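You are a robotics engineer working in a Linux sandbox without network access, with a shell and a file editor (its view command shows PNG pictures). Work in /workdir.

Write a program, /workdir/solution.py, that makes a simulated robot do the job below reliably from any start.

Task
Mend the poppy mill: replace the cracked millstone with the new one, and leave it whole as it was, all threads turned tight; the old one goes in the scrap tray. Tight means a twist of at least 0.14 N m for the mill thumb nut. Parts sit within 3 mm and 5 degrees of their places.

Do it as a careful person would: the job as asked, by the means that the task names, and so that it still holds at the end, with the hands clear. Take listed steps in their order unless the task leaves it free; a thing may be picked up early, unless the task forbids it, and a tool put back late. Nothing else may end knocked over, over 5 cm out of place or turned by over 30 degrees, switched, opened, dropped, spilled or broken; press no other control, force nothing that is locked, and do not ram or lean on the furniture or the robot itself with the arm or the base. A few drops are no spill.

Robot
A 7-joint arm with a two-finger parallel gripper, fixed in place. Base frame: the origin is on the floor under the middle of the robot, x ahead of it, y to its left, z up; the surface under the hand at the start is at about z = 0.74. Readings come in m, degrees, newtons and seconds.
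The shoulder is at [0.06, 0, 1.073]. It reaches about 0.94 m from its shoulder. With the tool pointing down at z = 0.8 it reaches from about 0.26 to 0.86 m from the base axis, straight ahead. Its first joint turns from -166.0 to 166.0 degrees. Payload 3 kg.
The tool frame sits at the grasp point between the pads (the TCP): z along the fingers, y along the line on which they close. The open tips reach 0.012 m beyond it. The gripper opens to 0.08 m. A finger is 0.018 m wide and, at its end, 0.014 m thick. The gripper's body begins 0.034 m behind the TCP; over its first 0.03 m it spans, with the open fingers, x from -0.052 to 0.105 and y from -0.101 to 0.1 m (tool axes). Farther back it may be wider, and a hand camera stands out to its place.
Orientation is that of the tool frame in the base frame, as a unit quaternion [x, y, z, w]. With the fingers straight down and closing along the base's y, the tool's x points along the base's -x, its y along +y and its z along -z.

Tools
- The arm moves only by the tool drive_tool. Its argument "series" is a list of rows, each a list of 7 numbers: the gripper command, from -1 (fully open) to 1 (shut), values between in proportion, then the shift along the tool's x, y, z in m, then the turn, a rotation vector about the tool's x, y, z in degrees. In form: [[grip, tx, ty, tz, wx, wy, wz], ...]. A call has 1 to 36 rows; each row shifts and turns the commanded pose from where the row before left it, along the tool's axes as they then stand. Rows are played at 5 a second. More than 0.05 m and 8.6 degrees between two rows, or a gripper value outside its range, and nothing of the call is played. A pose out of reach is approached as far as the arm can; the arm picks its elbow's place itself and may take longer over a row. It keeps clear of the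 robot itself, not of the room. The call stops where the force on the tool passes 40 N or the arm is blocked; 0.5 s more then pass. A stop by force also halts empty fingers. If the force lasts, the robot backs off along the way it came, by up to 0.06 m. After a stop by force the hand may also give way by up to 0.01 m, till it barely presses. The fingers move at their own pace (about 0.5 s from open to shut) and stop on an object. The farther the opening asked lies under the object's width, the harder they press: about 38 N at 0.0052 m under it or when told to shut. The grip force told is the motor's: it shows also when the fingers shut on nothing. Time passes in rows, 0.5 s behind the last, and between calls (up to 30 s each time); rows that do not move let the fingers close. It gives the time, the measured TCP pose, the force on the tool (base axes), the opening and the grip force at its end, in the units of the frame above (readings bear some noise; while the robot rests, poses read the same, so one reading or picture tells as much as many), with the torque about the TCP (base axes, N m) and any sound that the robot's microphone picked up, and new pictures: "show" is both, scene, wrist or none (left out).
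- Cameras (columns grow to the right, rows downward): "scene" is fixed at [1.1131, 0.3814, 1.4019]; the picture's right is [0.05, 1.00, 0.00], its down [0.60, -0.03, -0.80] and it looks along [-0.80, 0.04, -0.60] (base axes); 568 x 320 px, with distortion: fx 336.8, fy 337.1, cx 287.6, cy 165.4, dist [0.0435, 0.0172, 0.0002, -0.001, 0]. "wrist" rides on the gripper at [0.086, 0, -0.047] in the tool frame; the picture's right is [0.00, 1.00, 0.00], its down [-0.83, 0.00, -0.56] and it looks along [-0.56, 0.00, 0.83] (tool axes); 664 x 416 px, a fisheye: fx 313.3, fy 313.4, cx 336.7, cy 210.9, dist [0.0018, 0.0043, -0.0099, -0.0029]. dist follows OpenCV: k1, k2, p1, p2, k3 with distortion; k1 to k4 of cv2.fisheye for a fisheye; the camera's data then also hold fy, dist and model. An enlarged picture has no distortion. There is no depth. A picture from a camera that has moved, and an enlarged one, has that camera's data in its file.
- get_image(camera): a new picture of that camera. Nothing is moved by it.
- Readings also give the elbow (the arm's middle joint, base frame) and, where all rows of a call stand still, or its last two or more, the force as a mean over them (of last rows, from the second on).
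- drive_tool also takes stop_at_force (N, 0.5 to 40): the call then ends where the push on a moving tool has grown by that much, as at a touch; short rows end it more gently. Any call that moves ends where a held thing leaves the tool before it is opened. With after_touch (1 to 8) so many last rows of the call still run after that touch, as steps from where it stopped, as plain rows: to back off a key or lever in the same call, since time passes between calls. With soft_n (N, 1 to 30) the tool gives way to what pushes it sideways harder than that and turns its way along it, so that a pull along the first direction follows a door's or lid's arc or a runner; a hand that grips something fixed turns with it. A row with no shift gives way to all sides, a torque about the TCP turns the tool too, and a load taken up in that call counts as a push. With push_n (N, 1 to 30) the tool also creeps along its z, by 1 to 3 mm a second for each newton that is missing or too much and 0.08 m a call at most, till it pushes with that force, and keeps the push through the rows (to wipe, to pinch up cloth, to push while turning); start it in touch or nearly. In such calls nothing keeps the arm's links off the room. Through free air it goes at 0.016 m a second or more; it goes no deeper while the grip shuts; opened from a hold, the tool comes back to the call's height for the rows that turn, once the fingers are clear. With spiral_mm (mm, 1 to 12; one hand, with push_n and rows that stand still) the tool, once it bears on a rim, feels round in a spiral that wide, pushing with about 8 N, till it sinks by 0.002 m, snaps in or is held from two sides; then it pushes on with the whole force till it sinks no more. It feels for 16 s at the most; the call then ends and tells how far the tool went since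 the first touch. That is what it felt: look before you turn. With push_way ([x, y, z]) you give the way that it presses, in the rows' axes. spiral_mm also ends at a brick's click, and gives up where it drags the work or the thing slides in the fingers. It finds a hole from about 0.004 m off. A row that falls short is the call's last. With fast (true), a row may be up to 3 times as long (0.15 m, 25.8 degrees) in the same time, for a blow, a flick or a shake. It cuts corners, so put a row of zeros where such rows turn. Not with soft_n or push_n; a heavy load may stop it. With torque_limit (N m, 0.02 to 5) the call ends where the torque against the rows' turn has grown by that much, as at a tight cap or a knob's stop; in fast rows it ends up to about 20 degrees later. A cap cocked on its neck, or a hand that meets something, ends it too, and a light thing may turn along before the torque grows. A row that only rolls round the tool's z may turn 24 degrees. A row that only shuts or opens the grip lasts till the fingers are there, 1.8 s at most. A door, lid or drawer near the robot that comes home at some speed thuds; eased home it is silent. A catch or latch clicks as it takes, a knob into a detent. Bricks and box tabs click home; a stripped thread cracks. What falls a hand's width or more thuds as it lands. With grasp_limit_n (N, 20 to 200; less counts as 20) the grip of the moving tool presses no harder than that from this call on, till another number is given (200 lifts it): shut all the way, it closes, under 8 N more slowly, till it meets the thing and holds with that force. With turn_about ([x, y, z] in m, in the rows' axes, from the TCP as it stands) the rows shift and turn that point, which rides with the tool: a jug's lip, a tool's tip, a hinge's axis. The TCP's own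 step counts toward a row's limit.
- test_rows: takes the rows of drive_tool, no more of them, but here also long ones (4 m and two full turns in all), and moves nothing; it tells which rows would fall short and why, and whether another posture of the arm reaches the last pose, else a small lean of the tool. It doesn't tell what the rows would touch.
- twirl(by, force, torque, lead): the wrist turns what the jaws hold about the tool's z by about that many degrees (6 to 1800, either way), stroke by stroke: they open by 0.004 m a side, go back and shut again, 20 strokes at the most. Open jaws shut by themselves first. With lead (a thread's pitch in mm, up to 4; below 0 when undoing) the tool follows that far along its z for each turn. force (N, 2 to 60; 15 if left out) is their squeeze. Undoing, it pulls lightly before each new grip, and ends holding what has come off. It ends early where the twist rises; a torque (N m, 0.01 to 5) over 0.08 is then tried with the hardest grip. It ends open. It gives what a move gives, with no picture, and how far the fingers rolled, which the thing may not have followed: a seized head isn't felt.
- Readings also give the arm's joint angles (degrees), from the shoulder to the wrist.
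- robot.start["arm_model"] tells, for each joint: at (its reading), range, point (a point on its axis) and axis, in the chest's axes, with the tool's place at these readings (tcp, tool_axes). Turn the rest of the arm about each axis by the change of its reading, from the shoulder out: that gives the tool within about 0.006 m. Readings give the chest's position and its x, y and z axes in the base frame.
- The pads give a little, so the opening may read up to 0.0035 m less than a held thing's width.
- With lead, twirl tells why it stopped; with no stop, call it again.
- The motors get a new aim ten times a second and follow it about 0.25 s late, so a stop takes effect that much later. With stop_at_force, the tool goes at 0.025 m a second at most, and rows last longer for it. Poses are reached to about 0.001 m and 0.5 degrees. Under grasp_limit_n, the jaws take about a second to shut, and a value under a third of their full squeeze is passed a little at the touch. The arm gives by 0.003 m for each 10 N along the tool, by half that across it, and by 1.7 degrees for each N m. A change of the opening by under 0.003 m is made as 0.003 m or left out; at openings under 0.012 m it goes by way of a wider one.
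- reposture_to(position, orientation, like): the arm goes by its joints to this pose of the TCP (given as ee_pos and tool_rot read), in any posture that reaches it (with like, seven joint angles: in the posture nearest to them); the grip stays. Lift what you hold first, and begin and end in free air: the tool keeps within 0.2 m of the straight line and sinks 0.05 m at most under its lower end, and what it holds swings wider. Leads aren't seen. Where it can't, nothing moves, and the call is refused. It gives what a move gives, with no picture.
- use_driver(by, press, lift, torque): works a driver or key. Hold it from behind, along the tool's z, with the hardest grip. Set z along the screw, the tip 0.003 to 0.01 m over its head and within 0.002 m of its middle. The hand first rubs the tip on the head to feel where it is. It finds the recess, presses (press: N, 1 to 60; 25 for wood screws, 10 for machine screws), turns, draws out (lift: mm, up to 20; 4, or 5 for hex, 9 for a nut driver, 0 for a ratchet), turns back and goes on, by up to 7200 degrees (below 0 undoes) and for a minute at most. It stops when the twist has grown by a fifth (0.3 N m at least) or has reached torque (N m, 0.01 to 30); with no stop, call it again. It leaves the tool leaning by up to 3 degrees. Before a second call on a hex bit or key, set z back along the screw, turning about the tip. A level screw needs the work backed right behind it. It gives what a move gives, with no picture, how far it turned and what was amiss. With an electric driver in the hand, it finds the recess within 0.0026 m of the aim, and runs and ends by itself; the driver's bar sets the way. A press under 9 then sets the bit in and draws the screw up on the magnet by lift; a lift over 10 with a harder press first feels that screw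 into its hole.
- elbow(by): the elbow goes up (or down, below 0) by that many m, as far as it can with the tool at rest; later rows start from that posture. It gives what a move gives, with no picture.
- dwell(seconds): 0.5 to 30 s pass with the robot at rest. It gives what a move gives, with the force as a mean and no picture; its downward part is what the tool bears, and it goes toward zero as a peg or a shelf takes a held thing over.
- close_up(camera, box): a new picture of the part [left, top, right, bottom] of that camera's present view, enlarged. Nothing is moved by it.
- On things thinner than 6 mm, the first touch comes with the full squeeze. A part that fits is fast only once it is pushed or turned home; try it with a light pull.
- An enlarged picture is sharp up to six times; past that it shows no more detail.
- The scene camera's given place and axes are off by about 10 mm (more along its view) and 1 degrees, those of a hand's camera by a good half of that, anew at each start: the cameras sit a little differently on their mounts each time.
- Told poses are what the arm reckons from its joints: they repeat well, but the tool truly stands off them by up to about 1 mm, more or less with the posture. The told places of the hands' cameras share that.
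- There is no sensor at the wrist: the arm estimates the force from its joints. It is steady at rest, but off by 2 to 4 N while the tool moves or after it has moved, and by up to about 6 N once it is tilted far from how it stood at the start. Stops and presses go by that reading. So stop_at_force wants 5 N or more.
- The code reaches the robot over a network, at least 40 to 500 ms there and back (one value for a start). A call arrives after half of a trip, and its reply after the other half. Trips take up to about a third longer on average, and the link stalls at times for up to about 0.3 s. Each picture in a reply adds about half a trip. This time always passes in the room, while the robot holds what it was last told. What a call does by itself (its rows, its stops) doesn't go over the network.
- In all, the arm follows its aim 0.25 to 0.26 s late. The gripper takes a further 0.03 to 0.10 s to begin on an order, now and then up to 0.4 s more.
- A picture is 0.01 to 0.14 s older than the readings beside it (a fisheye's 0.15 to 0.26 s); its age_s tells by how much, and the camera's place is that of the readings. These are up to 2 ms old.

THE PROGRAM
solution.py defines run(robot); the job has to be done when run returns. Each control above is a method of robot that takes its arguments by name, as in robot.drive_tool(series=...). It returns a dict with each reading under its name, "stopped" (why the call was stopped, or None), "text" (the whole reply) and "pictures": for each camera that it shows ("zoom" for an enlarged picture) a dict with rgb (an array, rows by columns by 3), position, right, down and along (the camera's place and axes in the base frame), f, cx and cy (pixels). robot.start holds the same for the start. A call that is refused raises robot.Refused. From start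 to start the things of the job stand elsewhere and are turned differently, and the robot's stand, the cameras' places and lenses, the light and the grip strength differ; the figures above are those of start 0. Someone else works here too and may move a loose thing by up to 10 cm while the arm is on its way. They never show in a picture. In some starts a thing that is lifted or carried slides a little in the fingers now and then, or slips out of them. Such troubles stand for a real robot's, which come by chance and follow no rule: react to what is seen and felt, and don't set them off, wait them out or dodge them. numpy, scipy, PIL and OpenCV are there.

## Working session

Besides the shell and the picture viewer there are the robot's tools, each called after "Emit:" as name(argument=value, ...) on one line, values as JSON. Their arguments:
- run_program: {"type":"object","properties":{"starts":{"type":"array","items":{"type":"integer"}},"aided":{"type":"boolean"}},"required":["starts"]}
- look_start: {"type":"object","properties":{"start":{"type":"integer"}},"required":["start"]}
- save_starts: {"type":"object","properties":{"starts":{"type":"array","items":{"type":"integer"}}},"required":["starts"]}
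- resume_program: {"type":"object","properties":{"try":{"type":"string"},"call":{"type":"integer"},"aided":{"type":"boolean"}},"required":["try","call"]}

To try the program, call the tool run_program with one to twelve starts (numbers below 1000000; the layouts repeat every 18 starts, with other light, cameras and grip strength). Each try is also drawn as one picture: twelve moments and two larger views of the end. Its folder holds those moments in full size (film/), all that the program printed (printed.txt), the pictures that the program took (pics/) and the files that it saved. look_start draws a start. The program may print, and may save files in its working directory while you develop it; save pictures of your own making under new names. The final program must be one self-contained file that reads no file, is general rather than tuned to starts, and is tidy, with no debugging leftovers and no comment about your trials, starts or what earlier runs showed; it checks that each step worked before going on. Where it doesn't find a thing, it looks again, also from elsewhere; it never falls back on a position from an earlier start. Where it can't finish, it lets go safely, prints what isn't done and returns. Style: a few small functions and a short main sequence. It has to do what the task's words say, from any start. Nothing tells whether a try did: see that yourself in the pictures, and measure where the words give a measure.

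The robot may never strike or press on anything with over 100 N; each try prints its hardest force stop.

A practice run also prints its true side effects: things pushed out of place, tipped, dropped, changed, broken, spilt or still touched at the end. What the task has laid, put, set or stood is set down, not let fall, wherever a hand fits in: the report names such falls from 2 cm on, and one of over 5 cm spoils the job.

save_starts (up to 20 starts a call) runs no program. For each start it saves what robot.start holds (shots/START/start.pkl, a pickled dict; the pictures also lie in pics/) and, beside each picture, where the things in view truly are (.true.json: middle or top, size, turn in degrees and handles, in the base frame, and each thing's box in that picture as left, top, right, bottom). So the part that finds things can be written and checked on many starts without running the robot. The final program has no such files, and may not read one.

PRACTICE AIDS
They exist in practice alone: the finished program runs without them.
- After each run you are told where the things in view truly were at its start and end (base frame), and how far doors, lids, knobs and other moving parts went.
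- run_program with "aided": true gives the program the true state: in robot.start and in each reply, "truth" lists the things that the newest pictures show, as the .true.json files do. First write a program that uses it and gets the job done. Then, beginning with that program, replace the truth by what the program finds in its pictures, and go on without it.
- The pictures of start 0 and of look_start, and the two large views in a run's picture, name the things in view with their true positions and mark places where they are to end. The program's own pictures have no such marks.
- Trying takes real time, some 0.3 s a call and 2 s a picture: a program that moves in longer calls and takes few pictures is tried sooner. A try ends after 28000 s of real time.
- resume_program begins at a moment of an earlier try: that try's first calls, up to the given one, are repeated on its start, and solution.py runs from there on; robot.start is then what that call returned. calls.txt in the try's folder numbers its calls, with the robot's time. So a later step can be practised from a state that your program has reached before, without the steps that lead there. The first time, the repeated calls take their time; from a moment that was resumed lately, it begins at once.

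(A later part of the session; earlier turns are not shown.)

```bash
cd /workdir && cat src/e_bench.py src/f_arm.py
```

```text
class Bench:
    """What is known of the table and of the things on it."""

    CELL = 0.005

    def __init__(self, mill, views):
        self.mill, self.stack = mill, list(WHOLE_MILL)
        self.feet = {part: mill + part.seat * UP for part in self.stack}
        self.feet[NEW_STONE] = self.tray = find_new_stone(views, mill)
        self.corner, self.scrap, self.knob = plate_corner(views, mill), None, None
        self.grid = grid_round(mill, 0.95, self.CELL)
        round_mill = abs(apart(self.grid, mill) - 0.13) < 0.02
        woods = [np.nanmedian(sample(view.image, view.pixels(self.grid))[round_mill], 0) for view in views]
        self.wood = np.median(woods, 0)
        seen, wooden, red, grey = np.sum([colours(view, self.grid, wood) for view, wood in zip(views, woods)], 0)
        covered = ndimage.binary_closing((red + grey == seen) & (seen > 0), iterations=4)
        self.top = self.table_top(wooden >= np.maximum(seen - 1, 1))
        self.room = ndimage.distance_transform_edt(self.top & ~covered & (seen > 0)) * self.CELL
        known = [apart(self.grid, place) < radius for place, radius in ((SHOULDER, 0.4), (mill, 0.115), (self.tray, 0.11))]
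        walls = self.large_patches(covered & (red == 0), np.any(known, 0))
        self.to_leaflet = ndimage.distance_transform_edt(~(walls & self.top)) * self.CELL
        self.to_walls = ndimage.distance_transform_edt(~walls | self.top) * self.CELL

    @staticmethod
    def large_patches(cells, without):
        """The large, solid patches among these cells."""
        cells = ndimage.binary_opening(ndimage.binary_fill_holes(cells & ~without) & ~without, iterations=7)
        patches = ndimage.label(cells)[0]
        return cells & (np.bincount(patches.ravel())[patches] * Bench.CELL ** 2 > 0.03)

    @staticmethod
    def table_top(wooden):
        """The convex hull of the largest stretch of wood."""
        wooden = ndimage.binary_opening(ndimage.median_filter(wooden, 5), iterations=3)
        patches = ndimage.label(ndimage.binary_closing(wooden, iterations=3))[0]
        largest = patches == np.bincount(patches.ravel())[1:].argmax() + 1
        hull = cv2.convexHull(np.argwhere(largest)[:, ::-1].astype(np.int32))
        return cv2.fillConvexPoly(np.zeros(wooden.shape, np.uint8), hull, 1) > 0

    def read(self, layer, points):
        cells = np.rint((points[..., :2] - self.grid[0, 0, :2]) / self.CELL).astype(int).clip(0, len(layer) - 1)
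        return layer[cells[..., 1], cells[..., 0]]

    def move_mill(self, foot):
        self.mill = np.array([*foot[:2], self.mill[2]])
        for part in self.stack:
            self.feet[part] = np.array([*foot[:2], self.feet[part][2]])

    def shun(self, point):
        """Leaves no more parts near this point."""
        self.room = np.minimum(self.room, apart(self.grid, point) - 0.05)

    def could_hold(self, part, points):
        """Whether the part could be at these points: on the table, where nothing else stands."""
        possible = self.read(self.top, points) & (self.read(self.to_leaflet, points) > 0) & (apart(points, self.mill) > 0.08)
        for other, foot in self.feet.items():
            if other.name != part.name:
                possible &= apart(points, foot) > other.radius + 0.005
        return possible

    def knob_foot(self, heading):
        return self.feet[CRANK] + KNOB_REACH * level(heading)

    def posts(self):
        """Upright cylinders (x, y, radius, top) round the robot's own column and round each thing."""
        things = [(SHOULDER, 0.11, 0.4), (self.mill, 0.077, PLATE), (self.mill, 0.069, 0.054),
                  (self.mill, 0.005, BASE.height), (self.scrap, 0.11, 0.018), (self.tray, 0.1, 0.008)]
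        things += [(self.mill + 0.081 * way, 0.025, PLATE) for way in level(self.corner + np.arange(0, 360, 90))]
        things += [(foot, part.radius, part.height) for part, foot in self.feet.items()]
        if CRANK in self.feet:
            things.append((self.knob_foot(self.knob), KNOB.radius, KNOB.height))
        return np.array([(*foot[:2], radius, foot[2] + height) for foot, radius, height in things])

    def crowding(self, points):
        """How poor a place each point is to leave a part at: 0 amid free table, infinite off it."""
        posts = self.posts()
        to_posts = apart(points[..., None, :], posts) - np.maximum(posts[:, 2], 0.04)
        room = np.minimum(self.read(self.room, points), to_posts.min(-1))
        leaflet, wall = (np.maximum(1 - self.read(layer, points) / 0.2, 0) for layer in (self.to_leaflet, self.to_walls))
        cost = 6 * np.maximum(1 - room / 0.1, 0) ** 2 + 3 * leaflet + 12 * wall
        return np.where(room > 0.03, cost, np.inf)

    def free_spots(self, reach):
        """Some free places near the mill, about this far from the shoulder, and a cost for each."""
        def cost(points):
            return self.crowding(points) + 2 * apart(points, self.mill) + 20 * (apart(points, SHOULDER) - reach) ** 2
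        return [(spot, cost(spot)) for spot in peaks(self.grid, -cost(self.grid), 4)]


# ---------------------------------------------------------------- moving

class Arm:
    """Drives the arm, keeps its last readings and takes pictures."""

    def __init__(self, robot):
        self.robot, self.body = robot, Body(robot.start)
        self.grip, self.held, self.mount = -1.0, None, np.zeros(6)
        self.note(robot.start, 0)
        lens = robot.start['pictures']['wrist']
        self.lens = {**lens, **{k: self.tool.T @ lens[k] for k in ('right', 'down', 'along')},
                     'position': self.tool.T @ (lens['position'] - self.pose[:3])}

    def note(self, reply, near_heading):
        """Takes over the readings of a reply and returns why the call was stopped, if it was."""
        self.tool = Rotation.from_quat(reply['tool_rot']).as_matrix()
        heading = np.degrees(np.arctan2(self.tool[0, 1], -self.tool[1, 1]))
        lean = np.degrees(np.arctan2(self.tool[:, 2] @ level(heading), -self.tool[2, 2]))
        self.pose = np.array([*reply['ee_pos'], near_heading + wrapped(heading - near_heading), lean])
        self.joints, self.gap = reply['joint angles'], reply['finger_gap']
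        self.body.spread(self.gap)
        return reply.get('stopped') or ''

    def ask(self, control, **arguments):
        try:
            return getattr(self.robot, control)(**arguments)
        except self.robot.Refused as refusal:
            raise Trouble(f'{control} was refused: {refusal}') from refusal

    def call(self, control, **arguments):
        return self.note(self.ask(control, **arguments), self.pose[3])

    def still(self, count):
        return [[self.grip, 0, 0, 0, 0, 0, 0]] * count

    def drive(self, goals, stride, **limits):
        """One move through these poses; returns why it was stopped, if it was."""
        poses = [pose for a, b in zip([self.pose, *goals], goals) for pose in steps_between(a, b, stride)]
        poses, rows, place, axes = poses + poses[-1:] * 2, [], self.pose[:3], self.tool
        for pose in poses:
            turn = Rotation.from_matrix(axes.T @ tool_axes(pose)).as_rotvec(degrees=True)
            rows.append([self.grip, *(axes.T @ (pose[:3] - place)).tolist(), *turn.tolist()])
            place, axes = pose[:3], tool_axes(pose)
        for first in range(0, len(rows), 36):
            reply = self.ask('drive_tool', series=rows[first:first + 36], **limits)
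            stopped = self.note(reply, np.mean(poses[first:first + 36], 0)[3])
            self.check_hold()
            if stopped:
                break
        return stopped

    def check_hold(self):
        if self.held and self.gap < self.held.width - 0.004:
            part, self.held = self.held, None
            raise Trouble(f'the {part.name} slipped out of the fingers')

    def sweep(self, poses):
        """Moves through free air, without a halt."""
        stopped = self.drive(poses, 0.03 if self.held else 0.04)
        if stopped or np.linalg.norm(poses[-1][:3] - self.pose[:3]) > 0.02 or abs(poses[-1] - self.pose).max() > 6:
            raise Trouble(f'the arm did not get there ({stopped or "out of reach"})')

    def go(self, *goals):
        """Moves through free air, with a halt at each pose."""
        for goal in goals:
            if np.linalg.norm(goal[:3] - self.pose[:3]) > 0.003 or abs(goal - self.pose).max() > 1:
                self.sweep([goal])

    def settle(self, goal):
        """Takes out what is left of the way to a pose."""
        for share in (1, 0.7, 0.7, 0.7):
            way = goal - self.pose
            if np.hypot(*way[:2]) < 0.0005 and abs(way[2]) < 0.001 and abs(way).max() < 0.5:
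                break
            self.drive([self.pose + share * way], 0.01)
        if np.linalg.norm(goal[:3] - self.pose[:3]) > 0.004:
            raise Trouble('the arm does not come to its place')

    def take_posture(self, pose, joints):
        orientation = Rotation.from_matrix(tool_axes(pose)).as_quat().tolist()
        self.note(self.ask('reposture_to', position=pose[:3].tolist(), orientation=orientation, like=list(joints)), pose[3])
        self.call('dwell', seconds=0.5)

    def feel(self, goal, force):
        """Moves slowly till it touches something; tells whether it did."""
        return bool(self.drive([goal], 0.004, stop_at_force=force))

    def search_hole(self):
        """Presses down and feels round till what is held sinks over the spindle."""
        self.call('drive_tool', series=self.still(5), push_n=10, push_way=(-self.tool[2]).tolist(), spiral_mm=4)
        self.check_hold()

    def open(self, width):
        self.held, self.grip = None, max(1 - width / 0.04, -1.0)
        if abs(self.gap - width) > 0.003:
            self.call('drive_tool', series=self.still(2))

    def shut(self, part):
        self.grip = 1.0
        self.call('drive_tool', series=self.still(2))
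        if abs(self.gap - part.width) > 0.003:
            raise Trouble(f'the fingers did not close on the {part.name}')
        self.held = part

    def twirl(self, by, **limits):
        """Turns the nut along its thread; returns why that ended early, if it did, and how far the fingers rolled."""
        self.held = None
        reply = self.ask('twirl', by=by, force=20, lead=float(np.sign(by)) * PITCH_MM, **limits)
        return self.note(reply, self.pose[3]), abs(reply.get('fingers rolled', by))

    def raise_elbow(self):
        if abs(self.joints[2]) > 10:
            self.call('elbow', by=0.2)

    def picture(self):
        return View(self.ask('get_image', camera='wrist')['pictures']['wrist'], self.tool, self.mount)

    def close_up(self, point, reach):
        """An enlarged picture of what lies within reach of a point."""
        camera, point = Camera(self.lens, np.eye(3), self.mount), self.tool.T @ (point - self.pose[:3])
        size = np.array(self.lens['rgb'].shape[1::-1]) - 1
        half = int(np.clip(reach / camera.pixel_size(point), 56, size.min() // 2))
        middle = np.clip(camera.pixels(point), half, size - half).astype(int)
        reply = self.ask('close_up', camera='wrist', box=[*(middle - half).tolist(), *(middle + half).tolist()])
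        return View(reply['pictures']['zoom'], self.tool, self.mount)

    def sight(self, rings, near, reach=0.012, rise=0.001, tilt=0.1, least=PARTLY_SEEN):
        """A sighting of these rings in a close-up round a place, or None."""
        widest = max(rings)[0]
        middle = np.mean([height for radius, height in rings if radius > widest / 3])
        seen = locate(self.close_up(near + middle * UP, 1.25 * widest + reach + 0.006), rings, near, reach, rise, tilt)
        return seen if seen.share > least else None

    def scan(self, rings, near, reach, possible=None, **leeway):
        """The first sighting of these rings at the likeliest possible places of the whole picture, or None."""
        grid, score = ring_map(self.picture(), rings, near, reach, np.clip(max(rings)[0] / 12, 0.0015, 0.003))
        if possible:
            score[~possible(grid)] = -np.inf
        return next(filter(None, (self.sight(rings, spot, 0.015, **leeway) for spot in peaks(grid, score, 4))), None)
```

```bash
cd /workdir && cat src/g_job.py
```

```text
# ---------------------------------------------------------------- the job

Lookout = namedtuple('Lookout', 'pose joints view')


def grip_pose(part, foot, heading):
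    return np.array([*(foot + part.hold * UP), heading, part.lean])


def high_pose(direction, reach, turn):
    """A pose high over the table, from which the hand's camera sees much of it."""
    return np.array([*(SHOULDER + reach * level(direction))[:2], TABLE + 0.48, direction + 180 + turn, 15])


class Job:
    def __init__(self, robot):
        self.arm, self.bench, self.knob_home, self.lookouts = Arm(robot), None, None, []
        self.in_hand, self.knob_in_hand = None, 0.0

    # -- getting to know the table

    def go_round(self, pose):
        """Goes to a pose in free air, turning the wrist the way that its joint allows."""
        here = self.arm.pose
        turns = np.round((here[3] - bearing(here) - 225) / 360) - np.round((pose[3] - bearing(pose) - 225) / 360)
        self.arm.go(pose + [0, 0, 0, 360 * turns, 0])

    def find_mill(self, turn):
        start = bearing(self.arm.pose)
        for aside, reach in ((0, 0.4), (0, 0.5), (-30, 0.4), (20, 0.35), (-60, 0.4)):
            self.go_round(high_pose(start + aside, reach, turn))
            below = at_height(self.arm.pose[:3], TABLE)
            seen = self.arm.scan(rings_of(WHOLE_MILL), below, 0.7, rise=0.015, tilt=1.5, least=0.3)
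            if seen:
                return seen.foot
        raise Trouble('the mill is not found')

    def first_looks(self, mill, turn):
        """Pictures of the table from beside and before the mill, with the way the arm stood for each."""
        first = 24 if bearing(self.arm.pose) > bearing(mill) else -24
        for aside in (first, -first, 0):
            self.go_round(high_pose(bearing(mill) + aside, min(apart(mill, SHOULDER) - 0.14, 0.6), turn))
            self.arm.raise_elbow()
            yield Lookout(self.arm.pose, self.arm.joints, self.arm.picture())

    def close_ups(self, mill, turn):
        """Enlarged pictures of the mill from several sides."""
        for side, lean, height in ((180, 0, 0.26), (100, 0, 0.21), (200, 0, 0.21), (290, 0, 0.21), (290, 45, 0.23)):
            self.go_round(np.array([*mill[:2], TABLE + height, bearing(mill) + side + turn, lean]))
            self.arm.call('dwell', seconds=0.5)
            yield self.arm.close_up(at_height(mill, TABLE + 0.08), 0.095)

    def survey(self, attempt):
        """Finds the mill, learns how the camera sits, and maps the table; each attempt looks from other sides."""
        arm, turn = self.arm, 20 * attempt
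        arm.open(0.08)
        self.lookouts = list(self.first_looks(self.find_mill(turn), turn))
        overviews = [lookout.view for lookout in self.lookouts]
        mill = self.find_mill(turn)
        views = list(self.close_ups(mill, turn / 2))
        mill, arm.mount[:] = calibrate(views, rings_of(WHOLE_MILL), mill)
        bench = Bench(mill, overviews)
        bench.knob = self.knob_home = crank_heading(views, bench.feet[CRANK], np.arange(0, 360, 2.0))
        bench.scrap = find_scrap_tray(overviews, bench.wood, mill, 0.65)
        if bench.scrap is None:
            raise Trouble('the scrap tray is not found')
        self.bench = bench

    # -- finding things

    def see_mill(self, without=None):
        """Looks where the mill stands now; tells whether it was seen."""
        bench, rings = self.bench, rings_of([part for part in self.bench.stack if part is not without])
        seen = self.arm.sight(rings, bench.mill) or self.arm.scan(rings, bench.mill, 0.15)
        if seen:
            bench.move_mill(seen.foot)
        return bool(seen)

    def see_scrap(self):
        """Looks where the scrap tray stands now."""
        middle = find_scrap_tray([self.arm.picture()], self.bench.wood, self.bench.scrap, 0.14)
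        if middle is None:
            raise Trouble('the scrap tray is not seen')
        self.bench.scrap = middle

    def see_knob(self, leeway):
        """Looks which way the crank points, within so many degrees of the way last known."""
        bench, foot = self.bench, self.bench.feet[CRANK]
        view = self.arm.close_up(foot + 0.02 * UP, 0.085)
        bench.knob = crank_heading([view], foot, bench.knob + np.arange(-leeway, leeway, 2.0))

    def on_spindle(self, part, z):
        """A sighting of the part on the spindle at about this height, or None."""
        outer = [ring for ring in part.rings if ring[0] > 0.006 or part is NUT]
        seen = self.arm.sight(outer, at_height(self.bench.mill, z), 0.001, 0.012, 5)
        return seen if seen and seen.foot[2] > self.bench.mill[2] + part.seat - 0.004 else None

    def on_table(self, part):
        """A sighting of the part upright on the table or in a tray, at or near its last place, or None."""
        arm, bench = self.arm, self.bench
        near = at_height(bench.feet[part], TABLE + TRAY_FLOOR / 2)
        seen = bench.could_hold(part, near) and arm.sight(part.rings, near, rise=0.003, least=CLEARLY_SEEN)
        return seen or arm.scan(part.rings, near, 0.16, lambda grid: bench.could_hold(part, grid),
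                                rise=0.006, tilt=4, least=CLEARLY_SEEN)

    def see_part(self, part):
        """Looks for a part at its last place and near it; tells whether it was seen."""
        bench = self.bench
        if part in bench.stack:
            seen = self.see_mill(without=part) and self.on_spindle(part, bench.feet[part][2])
        else:
            seen = self.on_table(part)
        if seen:
            bench.feet[part] = at_height(bench.mill if part in bench.stack else seen.foot, max(seen.foot[2], TABLE))
            if part is CRANK:
                self.see_knob(30 if part in bench.stack else 180)
        return bool(seen)

    def search_spindle(self, part, turn):
        """Looks for a lost part all along the spindle; tells whether it is there."""
        bench = self.bench
        bench.stack = [other for other in bench.stack if other is not part]
        heights = bench.mill[2] + np.arange(part.seat, BASE.height + 0.005, 0.02) if self.look_at_mill(turn) else []
        seen = clearest(self.on_spindle(part, z) for z in heights)
        if seen:
            bench.stack.append(part)
            bench.feet[part] = at_height(bench.mill, seen.foot[2])
            if part is CRANK:
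                self.see_knob(180)
        return bool(seen)

    def sightings_from(self, lookout, part):
        """Sightings of a lost part, upright or not, where the table has changed since the first look from there."""
        arm, bench, last = self.arm, self.bench, self.bench.feet[part]
        self.rest(lookout)
        arm.open(0.08)
        whole = arm.picture()
        changed = changes(lookout.view, whole)
        score = ndimage.gaussian_filter(np.nan_to_num(sample(changed, whole.pixels(bench.grid + 0.01 * UP))), 2.5)
        score = np.where((score > 0.2) & bench.could_hold(part, bench.grid), score / (0.2 + apart(bench.grid, last)), -np.inf)
        for spot in peaks(bench.grid, score, 5) + [bench.tray] * (part is NEW_STONE):
            view = arm.close_up(spot, 0.08)
            for floor in (0, PLATE) if apart(spot, bench.mill) < 0.13 else (0,):
                seen = locate_fallen(view, part, at_height(spot, TABLE + floor))
                is_new = sample(changed, whole.pixels(points_of(part, seen))[None]).mean() > 0.4
                if (is_new or part is NEW_STONE) and bench.could_hold(part, seen.foot):
                    yield seen

    def search_table(self, part):
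        """The clearest sighting of a lost part from the lookouts."""
        seen = None
        for lookout in self.lookouts[::-1]:
            seen = clearest([seen, *self.sightings_from(lookout, part)])
            if seen and seen.share > 0.7:
                break
        if not seen:
            raise Trouble(f'the {part.name} is not found')
        self.rest()
        return seen

    def see_held(self, part):
        """Measures how the part sits in the fingers: its foot and its axis, in the tool's axes."""
        arm = self.arm
        seen = arm.sight(part.rings, arm.pose[:3] - part.hold * UP, 0.01, 0.008, 5)
        if seen:
            self.in_hand = arm.tool.T @ (seen.foot - arm.pose[:3]), arm.tool.T @ seen.turn.apply(UP)
        return bool(seen)

    # -- choosing routes

    def ranked(self, options):
        """The routes of the options (cost, poses) that can be driven from here, the best first."""
        routes = np.array([[self.arm.pose, *poses] for _, poses in options])
        costs = self.arm.body.costs(self.arm.joints, routes, self.bench) + [cost for cost, _ in options]
        return [routes[k, 1:] for k in np.argsort(costs) if np.isfinite(costs[k])]

    def best(self, options):
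        routes = options and self.ranked(options)
        if not routes:
            raise Trouble('the arm has no free way there')
        return routes[0]

    def ways_to_grip(self, part, foot, headings, cost=0):
        """Options of up, across, hovering, gripping and lifting."""
        here, options = self.arm.pose, []
        hover = (HIGH if foot[2] > TABLE + 0.03 else LOW) + part.hold + 0.005
        for turn in (wrapped(np.array(headings) - here[3]) + [[-360], [0], [360]]).ravel():
            if abs(turn) < 330:
                grip = grip_pose(part, foot, here[3] + turn)
                options.append((cost, [at_height(here, max(here[2], TRAVEL)), at_height(grip, TRAVEL),
                                       at_height(grip, hover), grip, at_height(grip, HIGH + part.hold)]))
        return options

    def ways_to_part(self, part):
        bench, foot = self.bench, self.bench.feet[part]
        if part is CRANK:
            headings = bench.knob + np.add.outer([0, 180], [-HUB_FLATS, HUB_FLATS]).ravel()
        elif part is NUT and part in bench.stack:
            headings = bearing(foot) + np.arange(110, 191, 20)
        else:
            headings = np.arange(0, 360, 12)
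        return self.ways_to_grip(part, foot, headings)

    def ways_to_goal(self, part, goal, heading, knob):
        """Options of a halt to look from, hovering and setting down, for a part held at this heading."""
        bench, turns = self.bench, np.arange(-160, 161, 20)
        if goal == 'table':
            spots = bench.free_spots(0.58 if part.lean else 0.48)
        elif goal == 'scrap':
            spots = [(bench.scrap - short * level(bearing(bench.scrap)), 50 * short) for short in (0, 0.015)]
        else:
            spots = [(bench.mill + part.seat * UP, 0)]
            if part is CRANK:
                turns = wrapped(self.knob_home - knob) + np.array([-360, 0, 360])
        options = []
        for spot, cost in spots:
            for turn in turns:
                down, extra = grip_pose(part, spot, heading + turn), 0
                if part.name == CRANK.name and goal == 'table':
                    extra = bench.crowding(spot + KNOB_REACH * level(knob + turn)) / 2
                elif part is NUT and goal == 'mill':
                    extra = (wrapped(down[3] - bearing(spot) - 290) / 90) ** 2
                over = at_height(down, HIGH + part.hold)
                halts = [over - [*(0.14 * level(down[3] + aside)), 0, 0] for aside in (-55, 55)]
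                options += [(cost + extra, [halt, over, down]) for halt in (halts if part.lean and goal != 'table' else [over])]
        return options

    def rest(self, lookout=None):
        """Goes up and back to a lookout, by default that before the mill, with the joints as they stood there."""
        pose, joints, _ = lookout or self.lookouts[-1]
        self.arm.go(at_height(self.arm.pose, max(self.arm.pose[2], TRAVEL + 0.05)))
        self.arm.take_posture(pose, joints)

    def look_at_mill(self, turn):
        """Looks down on the mill, with the camera turned by about so much from the robot's side."""
        self.rest()
        here = self.arm.pose
        poses = [np.array([*self.bench.mill[:2], TABLE + 0.28, here[3] + by, 0]) for by in range(-100, 201, 20)]
        self.arm.go(*self.best([(abs(pose[3] - here[3] - turn) / 40, [pose]) for pose in poses]))
        return self.see_mill()

    # -- handling parts

    def take_hold(self, part, grip):
        """Lowers the open fingers round the part and shuts them."""
        arm = self.arm
        arm.settle(at_height(grip, arm.pose[2]))
        if arm.feel(grip, 10) and arm.pose[2] > grip[2] + 0.003:
            raise Trouble(f'the fingers met something above the {part.name}')
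        arm.settle(grip)
        arm.shut(part)
        self.in_hand = arm.tool.T @ (grip[:3] - part.hold * UP - arm.pose[:3]), arm.tool.T @ UP
        self.knob_in_hand = self.bench.knob - arm.pose[3]

    def release(self, part, rise):
        """Opens the fingers and draws them straight up."""
        self.arm.open(part.width + FINGER_ROOM)
        if self.arm.feel(at_height(self.arm.pose, self.arm.pose[2] + rise), 15):
            raise Trouble(f'the hand is caught on the {part.name}')

    def hover_over(self, part, goal):
        """Brings the open fingers over the part, at a heading that also suits its goal; returns the pose to grip at."""
        arm, bench = self.arm, self.bench
        arm.open(part.width + FINGER_ROOM)
        for _ in range(3):
            route = self.best([(cost, [*way, *poses]) for way in self.ranked(self.ways_to_part(part))[:6]
                               for cost, poses in self.ways_to_goal(part, goal, way[-1][3], bench.knob)])
            arm.go(*route[:3])
            knob = bench.knob
            if not self.see_part(part):
                break
            if apart(bench.feet[part], route[3]) < 0.015 and abs(wrapped(bench.knob - knob)) < 6:
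                return grip_pose(part, bench.feet[part], route[3][3] + wrapped(bench.knob - knob))
        raise Trouble(f'the {part.name} is not where it was seen')

    def unscrew(self):
        """Turns the held nut till it is off its thread, with a new grip after every few turns; ends holding it."""
        arm, bench = self.arm, self.bench
        for _ in range(6):
            last_turn = bench.feet[NUT][2] > bench.mill[2] + NUT.seat + THREAD - 0.001
            if 'come off' in arm.twirl(-720 if last_turn else -900)[0]:
                return arm.shut(NUT)
            self.release(NUT, 0.03)
            self.rest()
            self.take_hold(NUT, self.hover_over(NUT, 'table'))
            if last_turn:
                return
        raise Trouble('the thumb nut does not come off')

    def pick(self, part, goal):
        """Takes the part from the table or off the spindle and lifts it."""
        arm, bench = self.arm, self.bench
        self.rest()
        self.take_hold(part, self.hover_over(part, goal))
        if part is NUT and part in bench.stack:
            self.unscrew()
        del bench.feet[part]
        if part in bench.stack:
            bench.stack.remove(part)
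            if arm.feel(at_height(arm.pose, HIGH + part.hold), 20):
                raise Trouble(f'the {part.name} sticks on the spindle')
        else:
            arm.go(at_height(arm.pose, LOW + part.hold))

    def pose_for_held(self, foot, heading):
        """The pose at which the held part stands upright with its foot there."""
        offset, axis = self.in_hand
        pose = np.array([0, 0, 0, heading, np.degrees(np.arctan2(axis[0], -axis[2]))])
        pose[:3] = foot - tool_axes(pose) @ offset
        return pose

    def held_foot(self):
        return self.arm.pose[:3] + self.arm.tool @ self.in_hand[0]

    def skim(self, part, goal):
        """Carries the part to over a place, as low as is safe, so that it would not fall far."""
        arm = self.arm
        poses = np.array(steps_between(arm.pose, at_height(goal, arm.pose[2]), 0.025))
        lowest, options = arm.body.lowest(poses, part, self.bench), []
        for floor in np.linspace(LOW, HIGH, 4):
            poses[:, 2] = np.maximum(lowest, floor + part.hold)
            options.append((30 * (floor - LOW), poses.copy()))
        arm.sweep(self.best(options))

    def carry(self, part, goal):
        """Brings the held part over its goal, by way of a halt to look at it; returns the pose to set it down at."""
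        arm, bench = self.arm, self.bench
        options = self.ways_to_goal(part, goal, arm.pose[3], arm.pose[3] + self.knob_in_hand)
        _, halt, _, down = self.best([(cost, [at_height(arm.pose, HIGH + part.hold), *poses]) for cost, poses in options])
        self.skim(part, halt)
        places = bench.mill, bench.scrap
        if goal == 'scrap':
            self.see_scrap()
        elif goal == 'mill' and not self.see_mill():
            raise Trouble('the mill is not seen')
        down[:3] += bench.mill - places[0] + bench.scrap - places[1]
        if apart(down, arm.pose) > 0.005:
            self.skim(part, down)
        return down

    def let_go(self, part):
        """Leaves the held part where it stands and checks that it is there."""
        arm, bench = self.arm, self.bench
        bench.feet[part] = self.held_foot()
        if part is CRANK:
            bench.knob = arm.pose[3] + self.knob_in_hand
        self.release(part, (HIGH if part in bench.stack else LOW) + part.hold + 0.005 - arm.pose[2])
        if not self.see_part(part):
            raise Trouble(f'the {part.name} is not seen where it was put')

    def set_down(self, part, goal):
        """Stands the held part on a free spot of the table, or in the scrap tray."""
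        arm, bench = self.arm, self.bench
        down = self.carry(part, goal)
        arm.go(at_height(down, LOW + part.hold))
        leeway = 0.004 if self.see_held(part) else 0.015
        foot = down[:3] - part.hold * UP
        pose = self.pose_for_held(foot, down[3])
        arm.settle(at_height(pose, arm.pose[2]))
        for force in (6, 9):
            arm.feel(at_height(pose, pose[2] - 0.012), force)
            if self.held_foot()[2] < foot[2] + leeway:
                break
        else:
            raise Trouble(f'the {part.name} met something on its way down')
        self.let_go(part)
        if goal == 'scrap':
            self.see_scrap()
            if apart(bench.scrap, bench.feet[part]) > 0.035 or bench.feet[part][2] > TABLE + TRAY_FLOOR + 0.004:
                raise Trouble(f'the {part.name} is not inside the scrap tray')

    def put_on(self, part):
        """Threads the held part on the spindle and guides it down to its seat; the nut is screwed on."""
        arm, bench = self.arm, self.bench
        heading = self.carry(part, 'mill')[3]
        if not self.see_held(part):
            raise Trouble(f'the {part.name} is not seen in the fingers')
        seat = bench.mill[2] + part.seat + THREAD * (part is NUT)
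        arm.settle(self.pose_for_held(bench.mill + (BASE.height + 0.003) * UP, heading))
        for force in (8, 12, 16):
            arm.feel(at_height(arm.pose, arm.pose[2] + seat - 0.006 - self.held_foot()[2]), force)
            if self.held_foot()[2] < seat + 0.002:
                break
            arm.search_hole()
        if abs(self.held_foot()[2] - seat) > 0.004:
            raise Trouble(f'the {part.name} does not go on the spindle')
        bench.stack.append(part)
        if part is NUT:
            self.tighten()
        self.let_go(part)
        if abs(bench.feet[part][2] - bench.mill[2] - part.seat) > 0.002:
            raise Trouble(f'the {part.name} is not on its seat')

    def tighten(self):
        """Runs the nut down and turns it firmly, till a test turn no longer moves it."""
        arm, firm = self.arm, False
        for _ in range(8):
            stopped, rolled = arm.twirl(900, torque=SNUG_NM)
            if firm and stopped and rolled < 4:
                return
            firm = bool(stopped)
            for _ in range(2 * firm):
                arm.twirl(20, torque=FIRM_NM)
            arm.raise_elbow()
        raise Trouble('the thumb nut does not come tight')

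    def stand_up(self, part, seen):
        """Moves a fallen part to a free spot, and turns it toward upright if the hand can lean far enough for that."""
        arm, tilt, top = self.arm, tilt_of(seen), heading_of(seen.turn.apply(UP))
        handle, aside = (KNOB, KNOB_REACH) if part is CRANK else (part, 0)
        lying = part._replace(width=handle.width, hold=0.05, radius=part.radius + aside)
        middle = seen.foot + seen.turn.apply([aside, 0, handle.hold])
        below = at_height(middle, max(middle[2], points_of(part, seen)[:, 2].min() + FINGERTIPS) - lying.hold)

        def turn_for(heading, lean):
            """The change of lean after which the part drops onto its foot, or from its top onto its side; or 0."""
            toward_top = level(heading) @ level(top) > 0 if tilt < 172 else lean < 0
            turn = np.clip(lean + min(tilt, 90) * (1 if toward_top else -1), -35, 65) - lean
            return turn if abs(turn) > min(tilt - 30, 75) else 0

        del self.bench.feet[part]
        arm.open(lying.width + FINGER_ROOM)
        headings = top + (np.add.outer([0, 180], [-15, 0, 15]).ravel() if 8 < tilt < 172 else np.arange(0, 360, 30))
        route = self.best([way for heading in headings for lean in range(-30, 61, 15) for way in self.ways_to_grip(
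            lying._replace(lean=lean), below, [heading], abs(lean) / 60 - abs(turn_for(heading, lean)) / 4)])
        arm.go(*route[:3])
        self.take_hold(lying, route[3])
        self.knob_in_hand += 180
        arm.go(at_height(arm.pose, max(arm.pose[2] + 0.03, LOW + lying.hold)))
        down = self.carry(lying._replace(lean=route[3][4] + turn_for(*route[3][3:])), 'table')
        arm.feel(at_height(down, TABLE + FINGERTIPS), 6)
        self.bench.feet[part] = at_height(down[:3], TABLE)
        self.release(lying, 0.05)

    def recover(self, part, turn):
        """Finds a part that is not where it was thought to be, and sees to it that it stands upright and within reach."""
        bench = self.bench
        if self.search_spindle(part, turn):
            return
        for _ in range(5):
            seen = self.search_table(part)
            bench.feet[part] = seen.foot
            if part is CRANK:
                bench.knob = heading_of(seen.turn.apply([1, 0, 0]))
            if tilt_of(seen) < 8 and seen.foot[2] < TABLE + 0.01 and self.ranked(self.ways_to_part(part)):
                return
            self.stand_up(part, seen)
        raise Trouble(f'the {part.name} does not stay upright')

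    def withdraw(self):
        """Rises straight up; a part that does not come along is let go."""
        arm = self.arm
        up = at_height(arm.pose, max(arm.pose[2], TRAVEL))
        if not arm.held or arm.feel(up, 25):
            arm.open(min(arm.gap + FINGER_ROOM, 0.08))
            arm.feel(up, 15)

    def free_hand(self):
        """Rises, and stands whatever is still held on the table, away from where the trouble was."""
        self.withdraw()
        if self.arm.held:
            self.bench.shun(self.arm.pose)
            self.set_down(self.arm.held, 'table')

    # -- the steps

    def transfer(self, attempt, part, goal):
        """Brings a part to the table, the scrap tray or the mill; a further attempt first finds it anew."""
        if attempt:
            last = at_height(self.arm.pose[:3], TABLE)
            self.free_hand()
            self.bench.feet.setdefault(part, last)
            self.recover(part, 40 * (attempt - 1))
        self.pick(part, goal)
        if goal == 'mill':
            self.put_on(part)
        else:
            self.set_down(part, goal)

    def grip_on_mill(self, part, foot, headings):
        self.arm.open(part.width + FINGER_ROOM)
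        route = self.best(self.ways_to_grip(part, foot, headings))
        self.arm.go(*route[:3])
        self.take_hold(part, route[3])

    def true_crank(self):
        """Turns the crank by its knob to where it pointed at the start, for the nut drags it along."""
        arm, bench = self.arm, self.bench
        self.grip_on_mill(KNOB, bench.knob_foot(bench.knob), [bench.knob, bench.knob + 180])
        turn = wrapped(self.knob_home - bench.knob)
        arm.feel(grip_pose(KNOB, bench.knob_foot(self.knob_home), arm.pose[3] + turn), 15)
        bench.knob = self.knob_home
        self.release(KNOB, 0.05)

    def finish(self, attempt):
        """Sets the crank straight and tightens the nut, and checks that both are so."""
        bench = self.bench
        self.withdraw()
        if not (self.look_at_mill(40 * (attempt - 1)) if attempt else self.see_mill()):
            raise Trouble('the mill is not seen')
        self.see_knob(45)
        if abs(wrapped(bench.knob - self.knob_home)) > 1.5:
            self.true_crank()
        self.grip_on_mill(NUT, bench.feet[NUT], bearing(bench.mill) + np.arange(210, 311, 20))
        self.tighten()
        self.release(NUT, 0.05)
        if not self.see_part(NUT) or abs(bench.feet[NUT][2] - bench.mill[2] - NUT.seat) > 0.002:
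            raise Trouble('the thumb nut is not on its seat')
        self.see_knob(45)
        if abs(wrapped(bench.knob - self.knob_home)) > 3:
            raise Trouble('the crank does not point as it did')
        self.rest()


STEPS = (('look the table over', Job.survey),
         ('take off the thumb nut', Job.transfer, NUT, 'table'),
         ('take off the crank', Job.transfer, CRANK, 'table'),
         ('take off the seed cup', Job.transfer, CUP, 'table'),
         ('put the cracked millstone in the scrap tray', Job.transfer, OLD_STONE, 'scrap'),
         ('put on the new millstone', Job.transfer, NEW_STONE, 'mill'),
         ('put on the seed cup', Job.transfer, CUP, 'mill'),
         ('put on the crank', Job.transfer, CRANK, 'mill'),
         ('screw on the thumb nut', Job.transfer, NUT, 'mill'),
         ('tighten the thumb nut', Job.finish))


def succeeds(job, step, *arguments):
    """Tries a step a few times; tells whether it worked."""
    for attempt in range(6):
        try:
            step(job, attempt, *arguments)
            return True
        except Trouble as trouble:
            print(f'Trouble: {trouble}.')
    return False


def run(robot):
    job = Job(robot)
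    for done, (_, *step) in enumerate(STEPS):
        if not succeeds(job, *step):
            succeeds(job, lambda *_: job.free_hand())
            print('Not done:', '; '.join(name for name, *_ in STEPS[done:]) + '.')
            return
    print('The mill is mended.')
```

```bash
cd /workdir && ls runs | tail -15 && grep -n -i "force" runs/030_start42/log.txt | grep -v stop_at | head; grep -n "40" runs/030_start42/calls.txt | head -20; cat src/z_dev.py | head -80
```

```text
029_start37
029_start38
029_start39
030_start32
030_start34
030_start40
030_start41
030_start42
030_start43
030_start44
030_start45
030_start46
030_start47
030_start48
030_start49
57:#40 t138.5 twirl {'by': -900, 'force': 20, 'lead': -1.25} p[0.2061, 0.5068, 0.904] h3.3 l-0.4 gap0.0454 G0.1 F[0.6, -0.2, -0.6] T[-0.2, 0.02, -0.19] q[25.0, 16.0, 48.0, 132.0, -19.0, 38.0, -96.0] 
58:   TEXT mean force: [0.64, -0.17, -0.62] | finger_force: 0.1 | fingers rolled: -900.0 | strokes: 7 
74:#53 t224.6 twirl {'by': -900, 'force': 20, 'lead': -1.25} p[0.2062, 0.5069, 0.9067] h3.8 l0.3 gap0.0452 G0.1 F[1.3, 0.6, -1.3] T[-0.23, 0.05, -0.05] q[25.0, 16.0, 48.0, 131.0, -20.0, 40.0, -96.0] 
75:   TEXT mean force: [1.26, 0.54, -1.46] | finger_force: 0.1 | fingers rolled: -900.0 | strokes: 6 
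91:#66 t299.5 twirl {'by': -900, 'force': 20, 'lead': -1.25} p[0.206, 0.5065, 0.9132] h124.6 l-0.2 gap0.0288 G17.8 F[0.6, 0.8, -2.6] T[-0.3, 0.0, -0.32] q[2.0, 33.0, 73.0, 129.0, -44.0, 49.0, -200.0] STOP it has come off its thread and is still held
92:   TEXT finger_force: 17.8 | fingers rolled: -840.0 | strokes: 5 | stopped: it has come off its thread and is still held 
355:#227 t675.0 twirl {'by': 900, 'force': 20, 'lead': 1.25, 'torque': 0.16} p[0.2065, 0.5071, 0.904] h163.3 l-0.3 gap0.0448 G0.0 F[0.0, -0.1, -0.6] T[-0.12, -0.05, -0.02] q[60.0, 12.0, 14.0, 132.0, -5.0, 38.0, 94.0] 
356:   TEXT mean force: [-0.04, -0.11, -0.56] | finger_force: 0.0 | stops so far: 1, the hardest at 40 N | fingers rolled: 900.0 | strokes: 6 
358:#229 t736.1 twirl {'by': 900, 'force': 20, 'lead': 1.25, 'torque': 0.16} p[0.2068, 0.5071, 0.9023] h162.3 l0.3 gap0.0448 G0.2 F[-0.4, -0.3, -0.1] T[-0.12, -0.05, -0.06] q[54.0, 12.0, 20.0, 132.0, -6.0, 37.0, 96.0] 
359:   TEXT mean force: [-0.47, -0.38, -0.11] | finger_force: 0.2 | stops so far: 1, the hardest at 40 N | fingers rolled: 900.0 | strokes: 6 
40:40 138.5 s twirl
61:61 240.1 s close_up
62:62 240.5 s close_up
115:115 401.2 s drive_tool
116:116 405.3 s drive_tool
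117:117 406.6 s drive_tool
140:140 460.0 s close_up
180:180 540.1 s drive_tool
240:240 814.9 s drive_tool


# ================================================================ DEV ONLY
import time as _time, traceback as _tb, pickle as _pk
_LOG = open('log.txt', 'w')
_N = [0]
_TRUTH = {}
TRAY0 = {'021_start2': np.array([0.055, 0.568, 0.744])}


def _log(*a):
    _LOG.write(' '.join(str(x) for x in a) + '\n'); _LOG.flush()


def _f(v, n=4):
    return np.round(np.asarray(v, float), n).tolist()


class _Proxy:
    def __init__(self, robot):
        self._r, self.start, self.Refused = robot, robot.start, robot.Refused

    def __getattr__(self, name):
        fn = getattr(self._r, name)

        def call(**kw):
            _N[0] += 1
            brief = {k: (len(v) if k == 'series' else (_f(v, 2) if isinstance(v, list) else v)) for k, v in kw.items()}
            try:
                r = fn(**kw)
            except Exception as e:
                _log(f'#{_N[0]} {name} {brief} RAISED {e}')
                raise
            if 'ee_pos' in r and name not in ('get_image', 'close_up'):
                t = Rotation.from_quat(r['tool_rot']).as_matrix()
                h = np.degrees(np.arctan2(t[0, 1], -t[1, 1]))
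                l = np.degrees(np.arctan2(t[:, 2] @ level(h), -t[2, 2]))
                _log(f"#{_N[0]} t{r.get('clock')} {name} {brief} p{_f(r['ee_pos'])} h{h:.1f} l{l:.1f} gap{r['finger_gap']} G{r['finger_force']} F{_f(r['wrist_force'],1)} T{_f(r['wrist_torque'],2)} q{_f(r['joint angles'],0)}", ('STOP ' + r['stopped']) if r.get('stopped') else '')
                if name == 'twirl' or 'spiral_mm' in kw or 'sound' in r['text'] or 'heard' in r['text'] or 'torque_limit' in kw:
                    _log('   TEXT', ' | '.join(l for l in r['text'].splitlines() if not l.startswith(('clock','ee_pos','tool_rot','wrist_','finger_gap','joint','elbow','chest')))[:700], r.get('sound', ''))
            else:
                _log(f'#{_N[0]} {name} {brief}')
            if r.get('truth'):
                _TRUTH['now'] = r['truth']
            return r
        return call


def _wrap(owner, name, show):
    fn = owner[name] if isinstance(owner, dict) else getattr(owner, name)

    def wrapped_fn(*a, **k):
        t0 = _time.process_time()
        try:
            out = fn(*a, **k)
        except Exception as e:
            _log(f'  !! {name} raised {type(e).__name__}: {e}')
            raise
        s = show(out, *a, **k)
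        if s:
            _log(f'  -- {name} {s} [{_time.process_time() - t0:.1f}s]')
        return out
    if isinstance(owner, dict):
        owner[name] = wrapped_fn
    else:
        setattr(owner, name, wrapped_fn)


def _dump(job, name):
    b = dict(job.bench.__dict__)
    b['stack'] = [p.name for p in b['stack']]
    b['feet'] = {p.name: v for p, v in b['feet'].items()}
    st = job.arm.robot.start
    start = {k: v for k, v in st.items() if k != 'pictures'}
    start['pictures'] = {'wrist': st['pictures']['wrist']}
    _pk.dump(dict(bench=b, start=start, mount=job.arm.mount, grip=job.arm.grip, heading=job.arm.pose[3],
                  lookouts=[(l.pose, l.joints, l.view.data, l.view.tool) for l in job.lookouts],
                  job={k: v for k, v in job.__dict__.items() if k not in ('arm', 'bench', 'lookouts')}), open(name, 'wb'))
```

```bash
cd /workdir && awk 'length > 120 {print FILENAME": "FNR": "length}' src/[a-g]_*.py
```

```text
src/a_head.py: 41: 121
src/a_head.py: 45: 121
src/a_head.py: 46: 122
src/b_vision.py: 144: 124
src/c_locate.py: 11: 125
src/c_locate.py: 46: 123
src/c_locate.py: 75: 122
src/c_locate.py: 81: 124
src/c_locate.py: 90: 128
src/c_locate.py: 142: 124
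src/d_body.py: 13: 121
src/d_body.py: 38: 121
src/d_body.py: 67: 127
src/d_body.py: 82: 136
src/e_bench.py: 20: 123
src/e_bench.py: 56: 125
src/e_bench.py: 80: 121
src/f_arm.py: 82: 124
src/g_job.py: 141: 126
src/g_job.py: 226: 128
src/g_job.py: 330: 122
src/g_job.py: 437: 122
```

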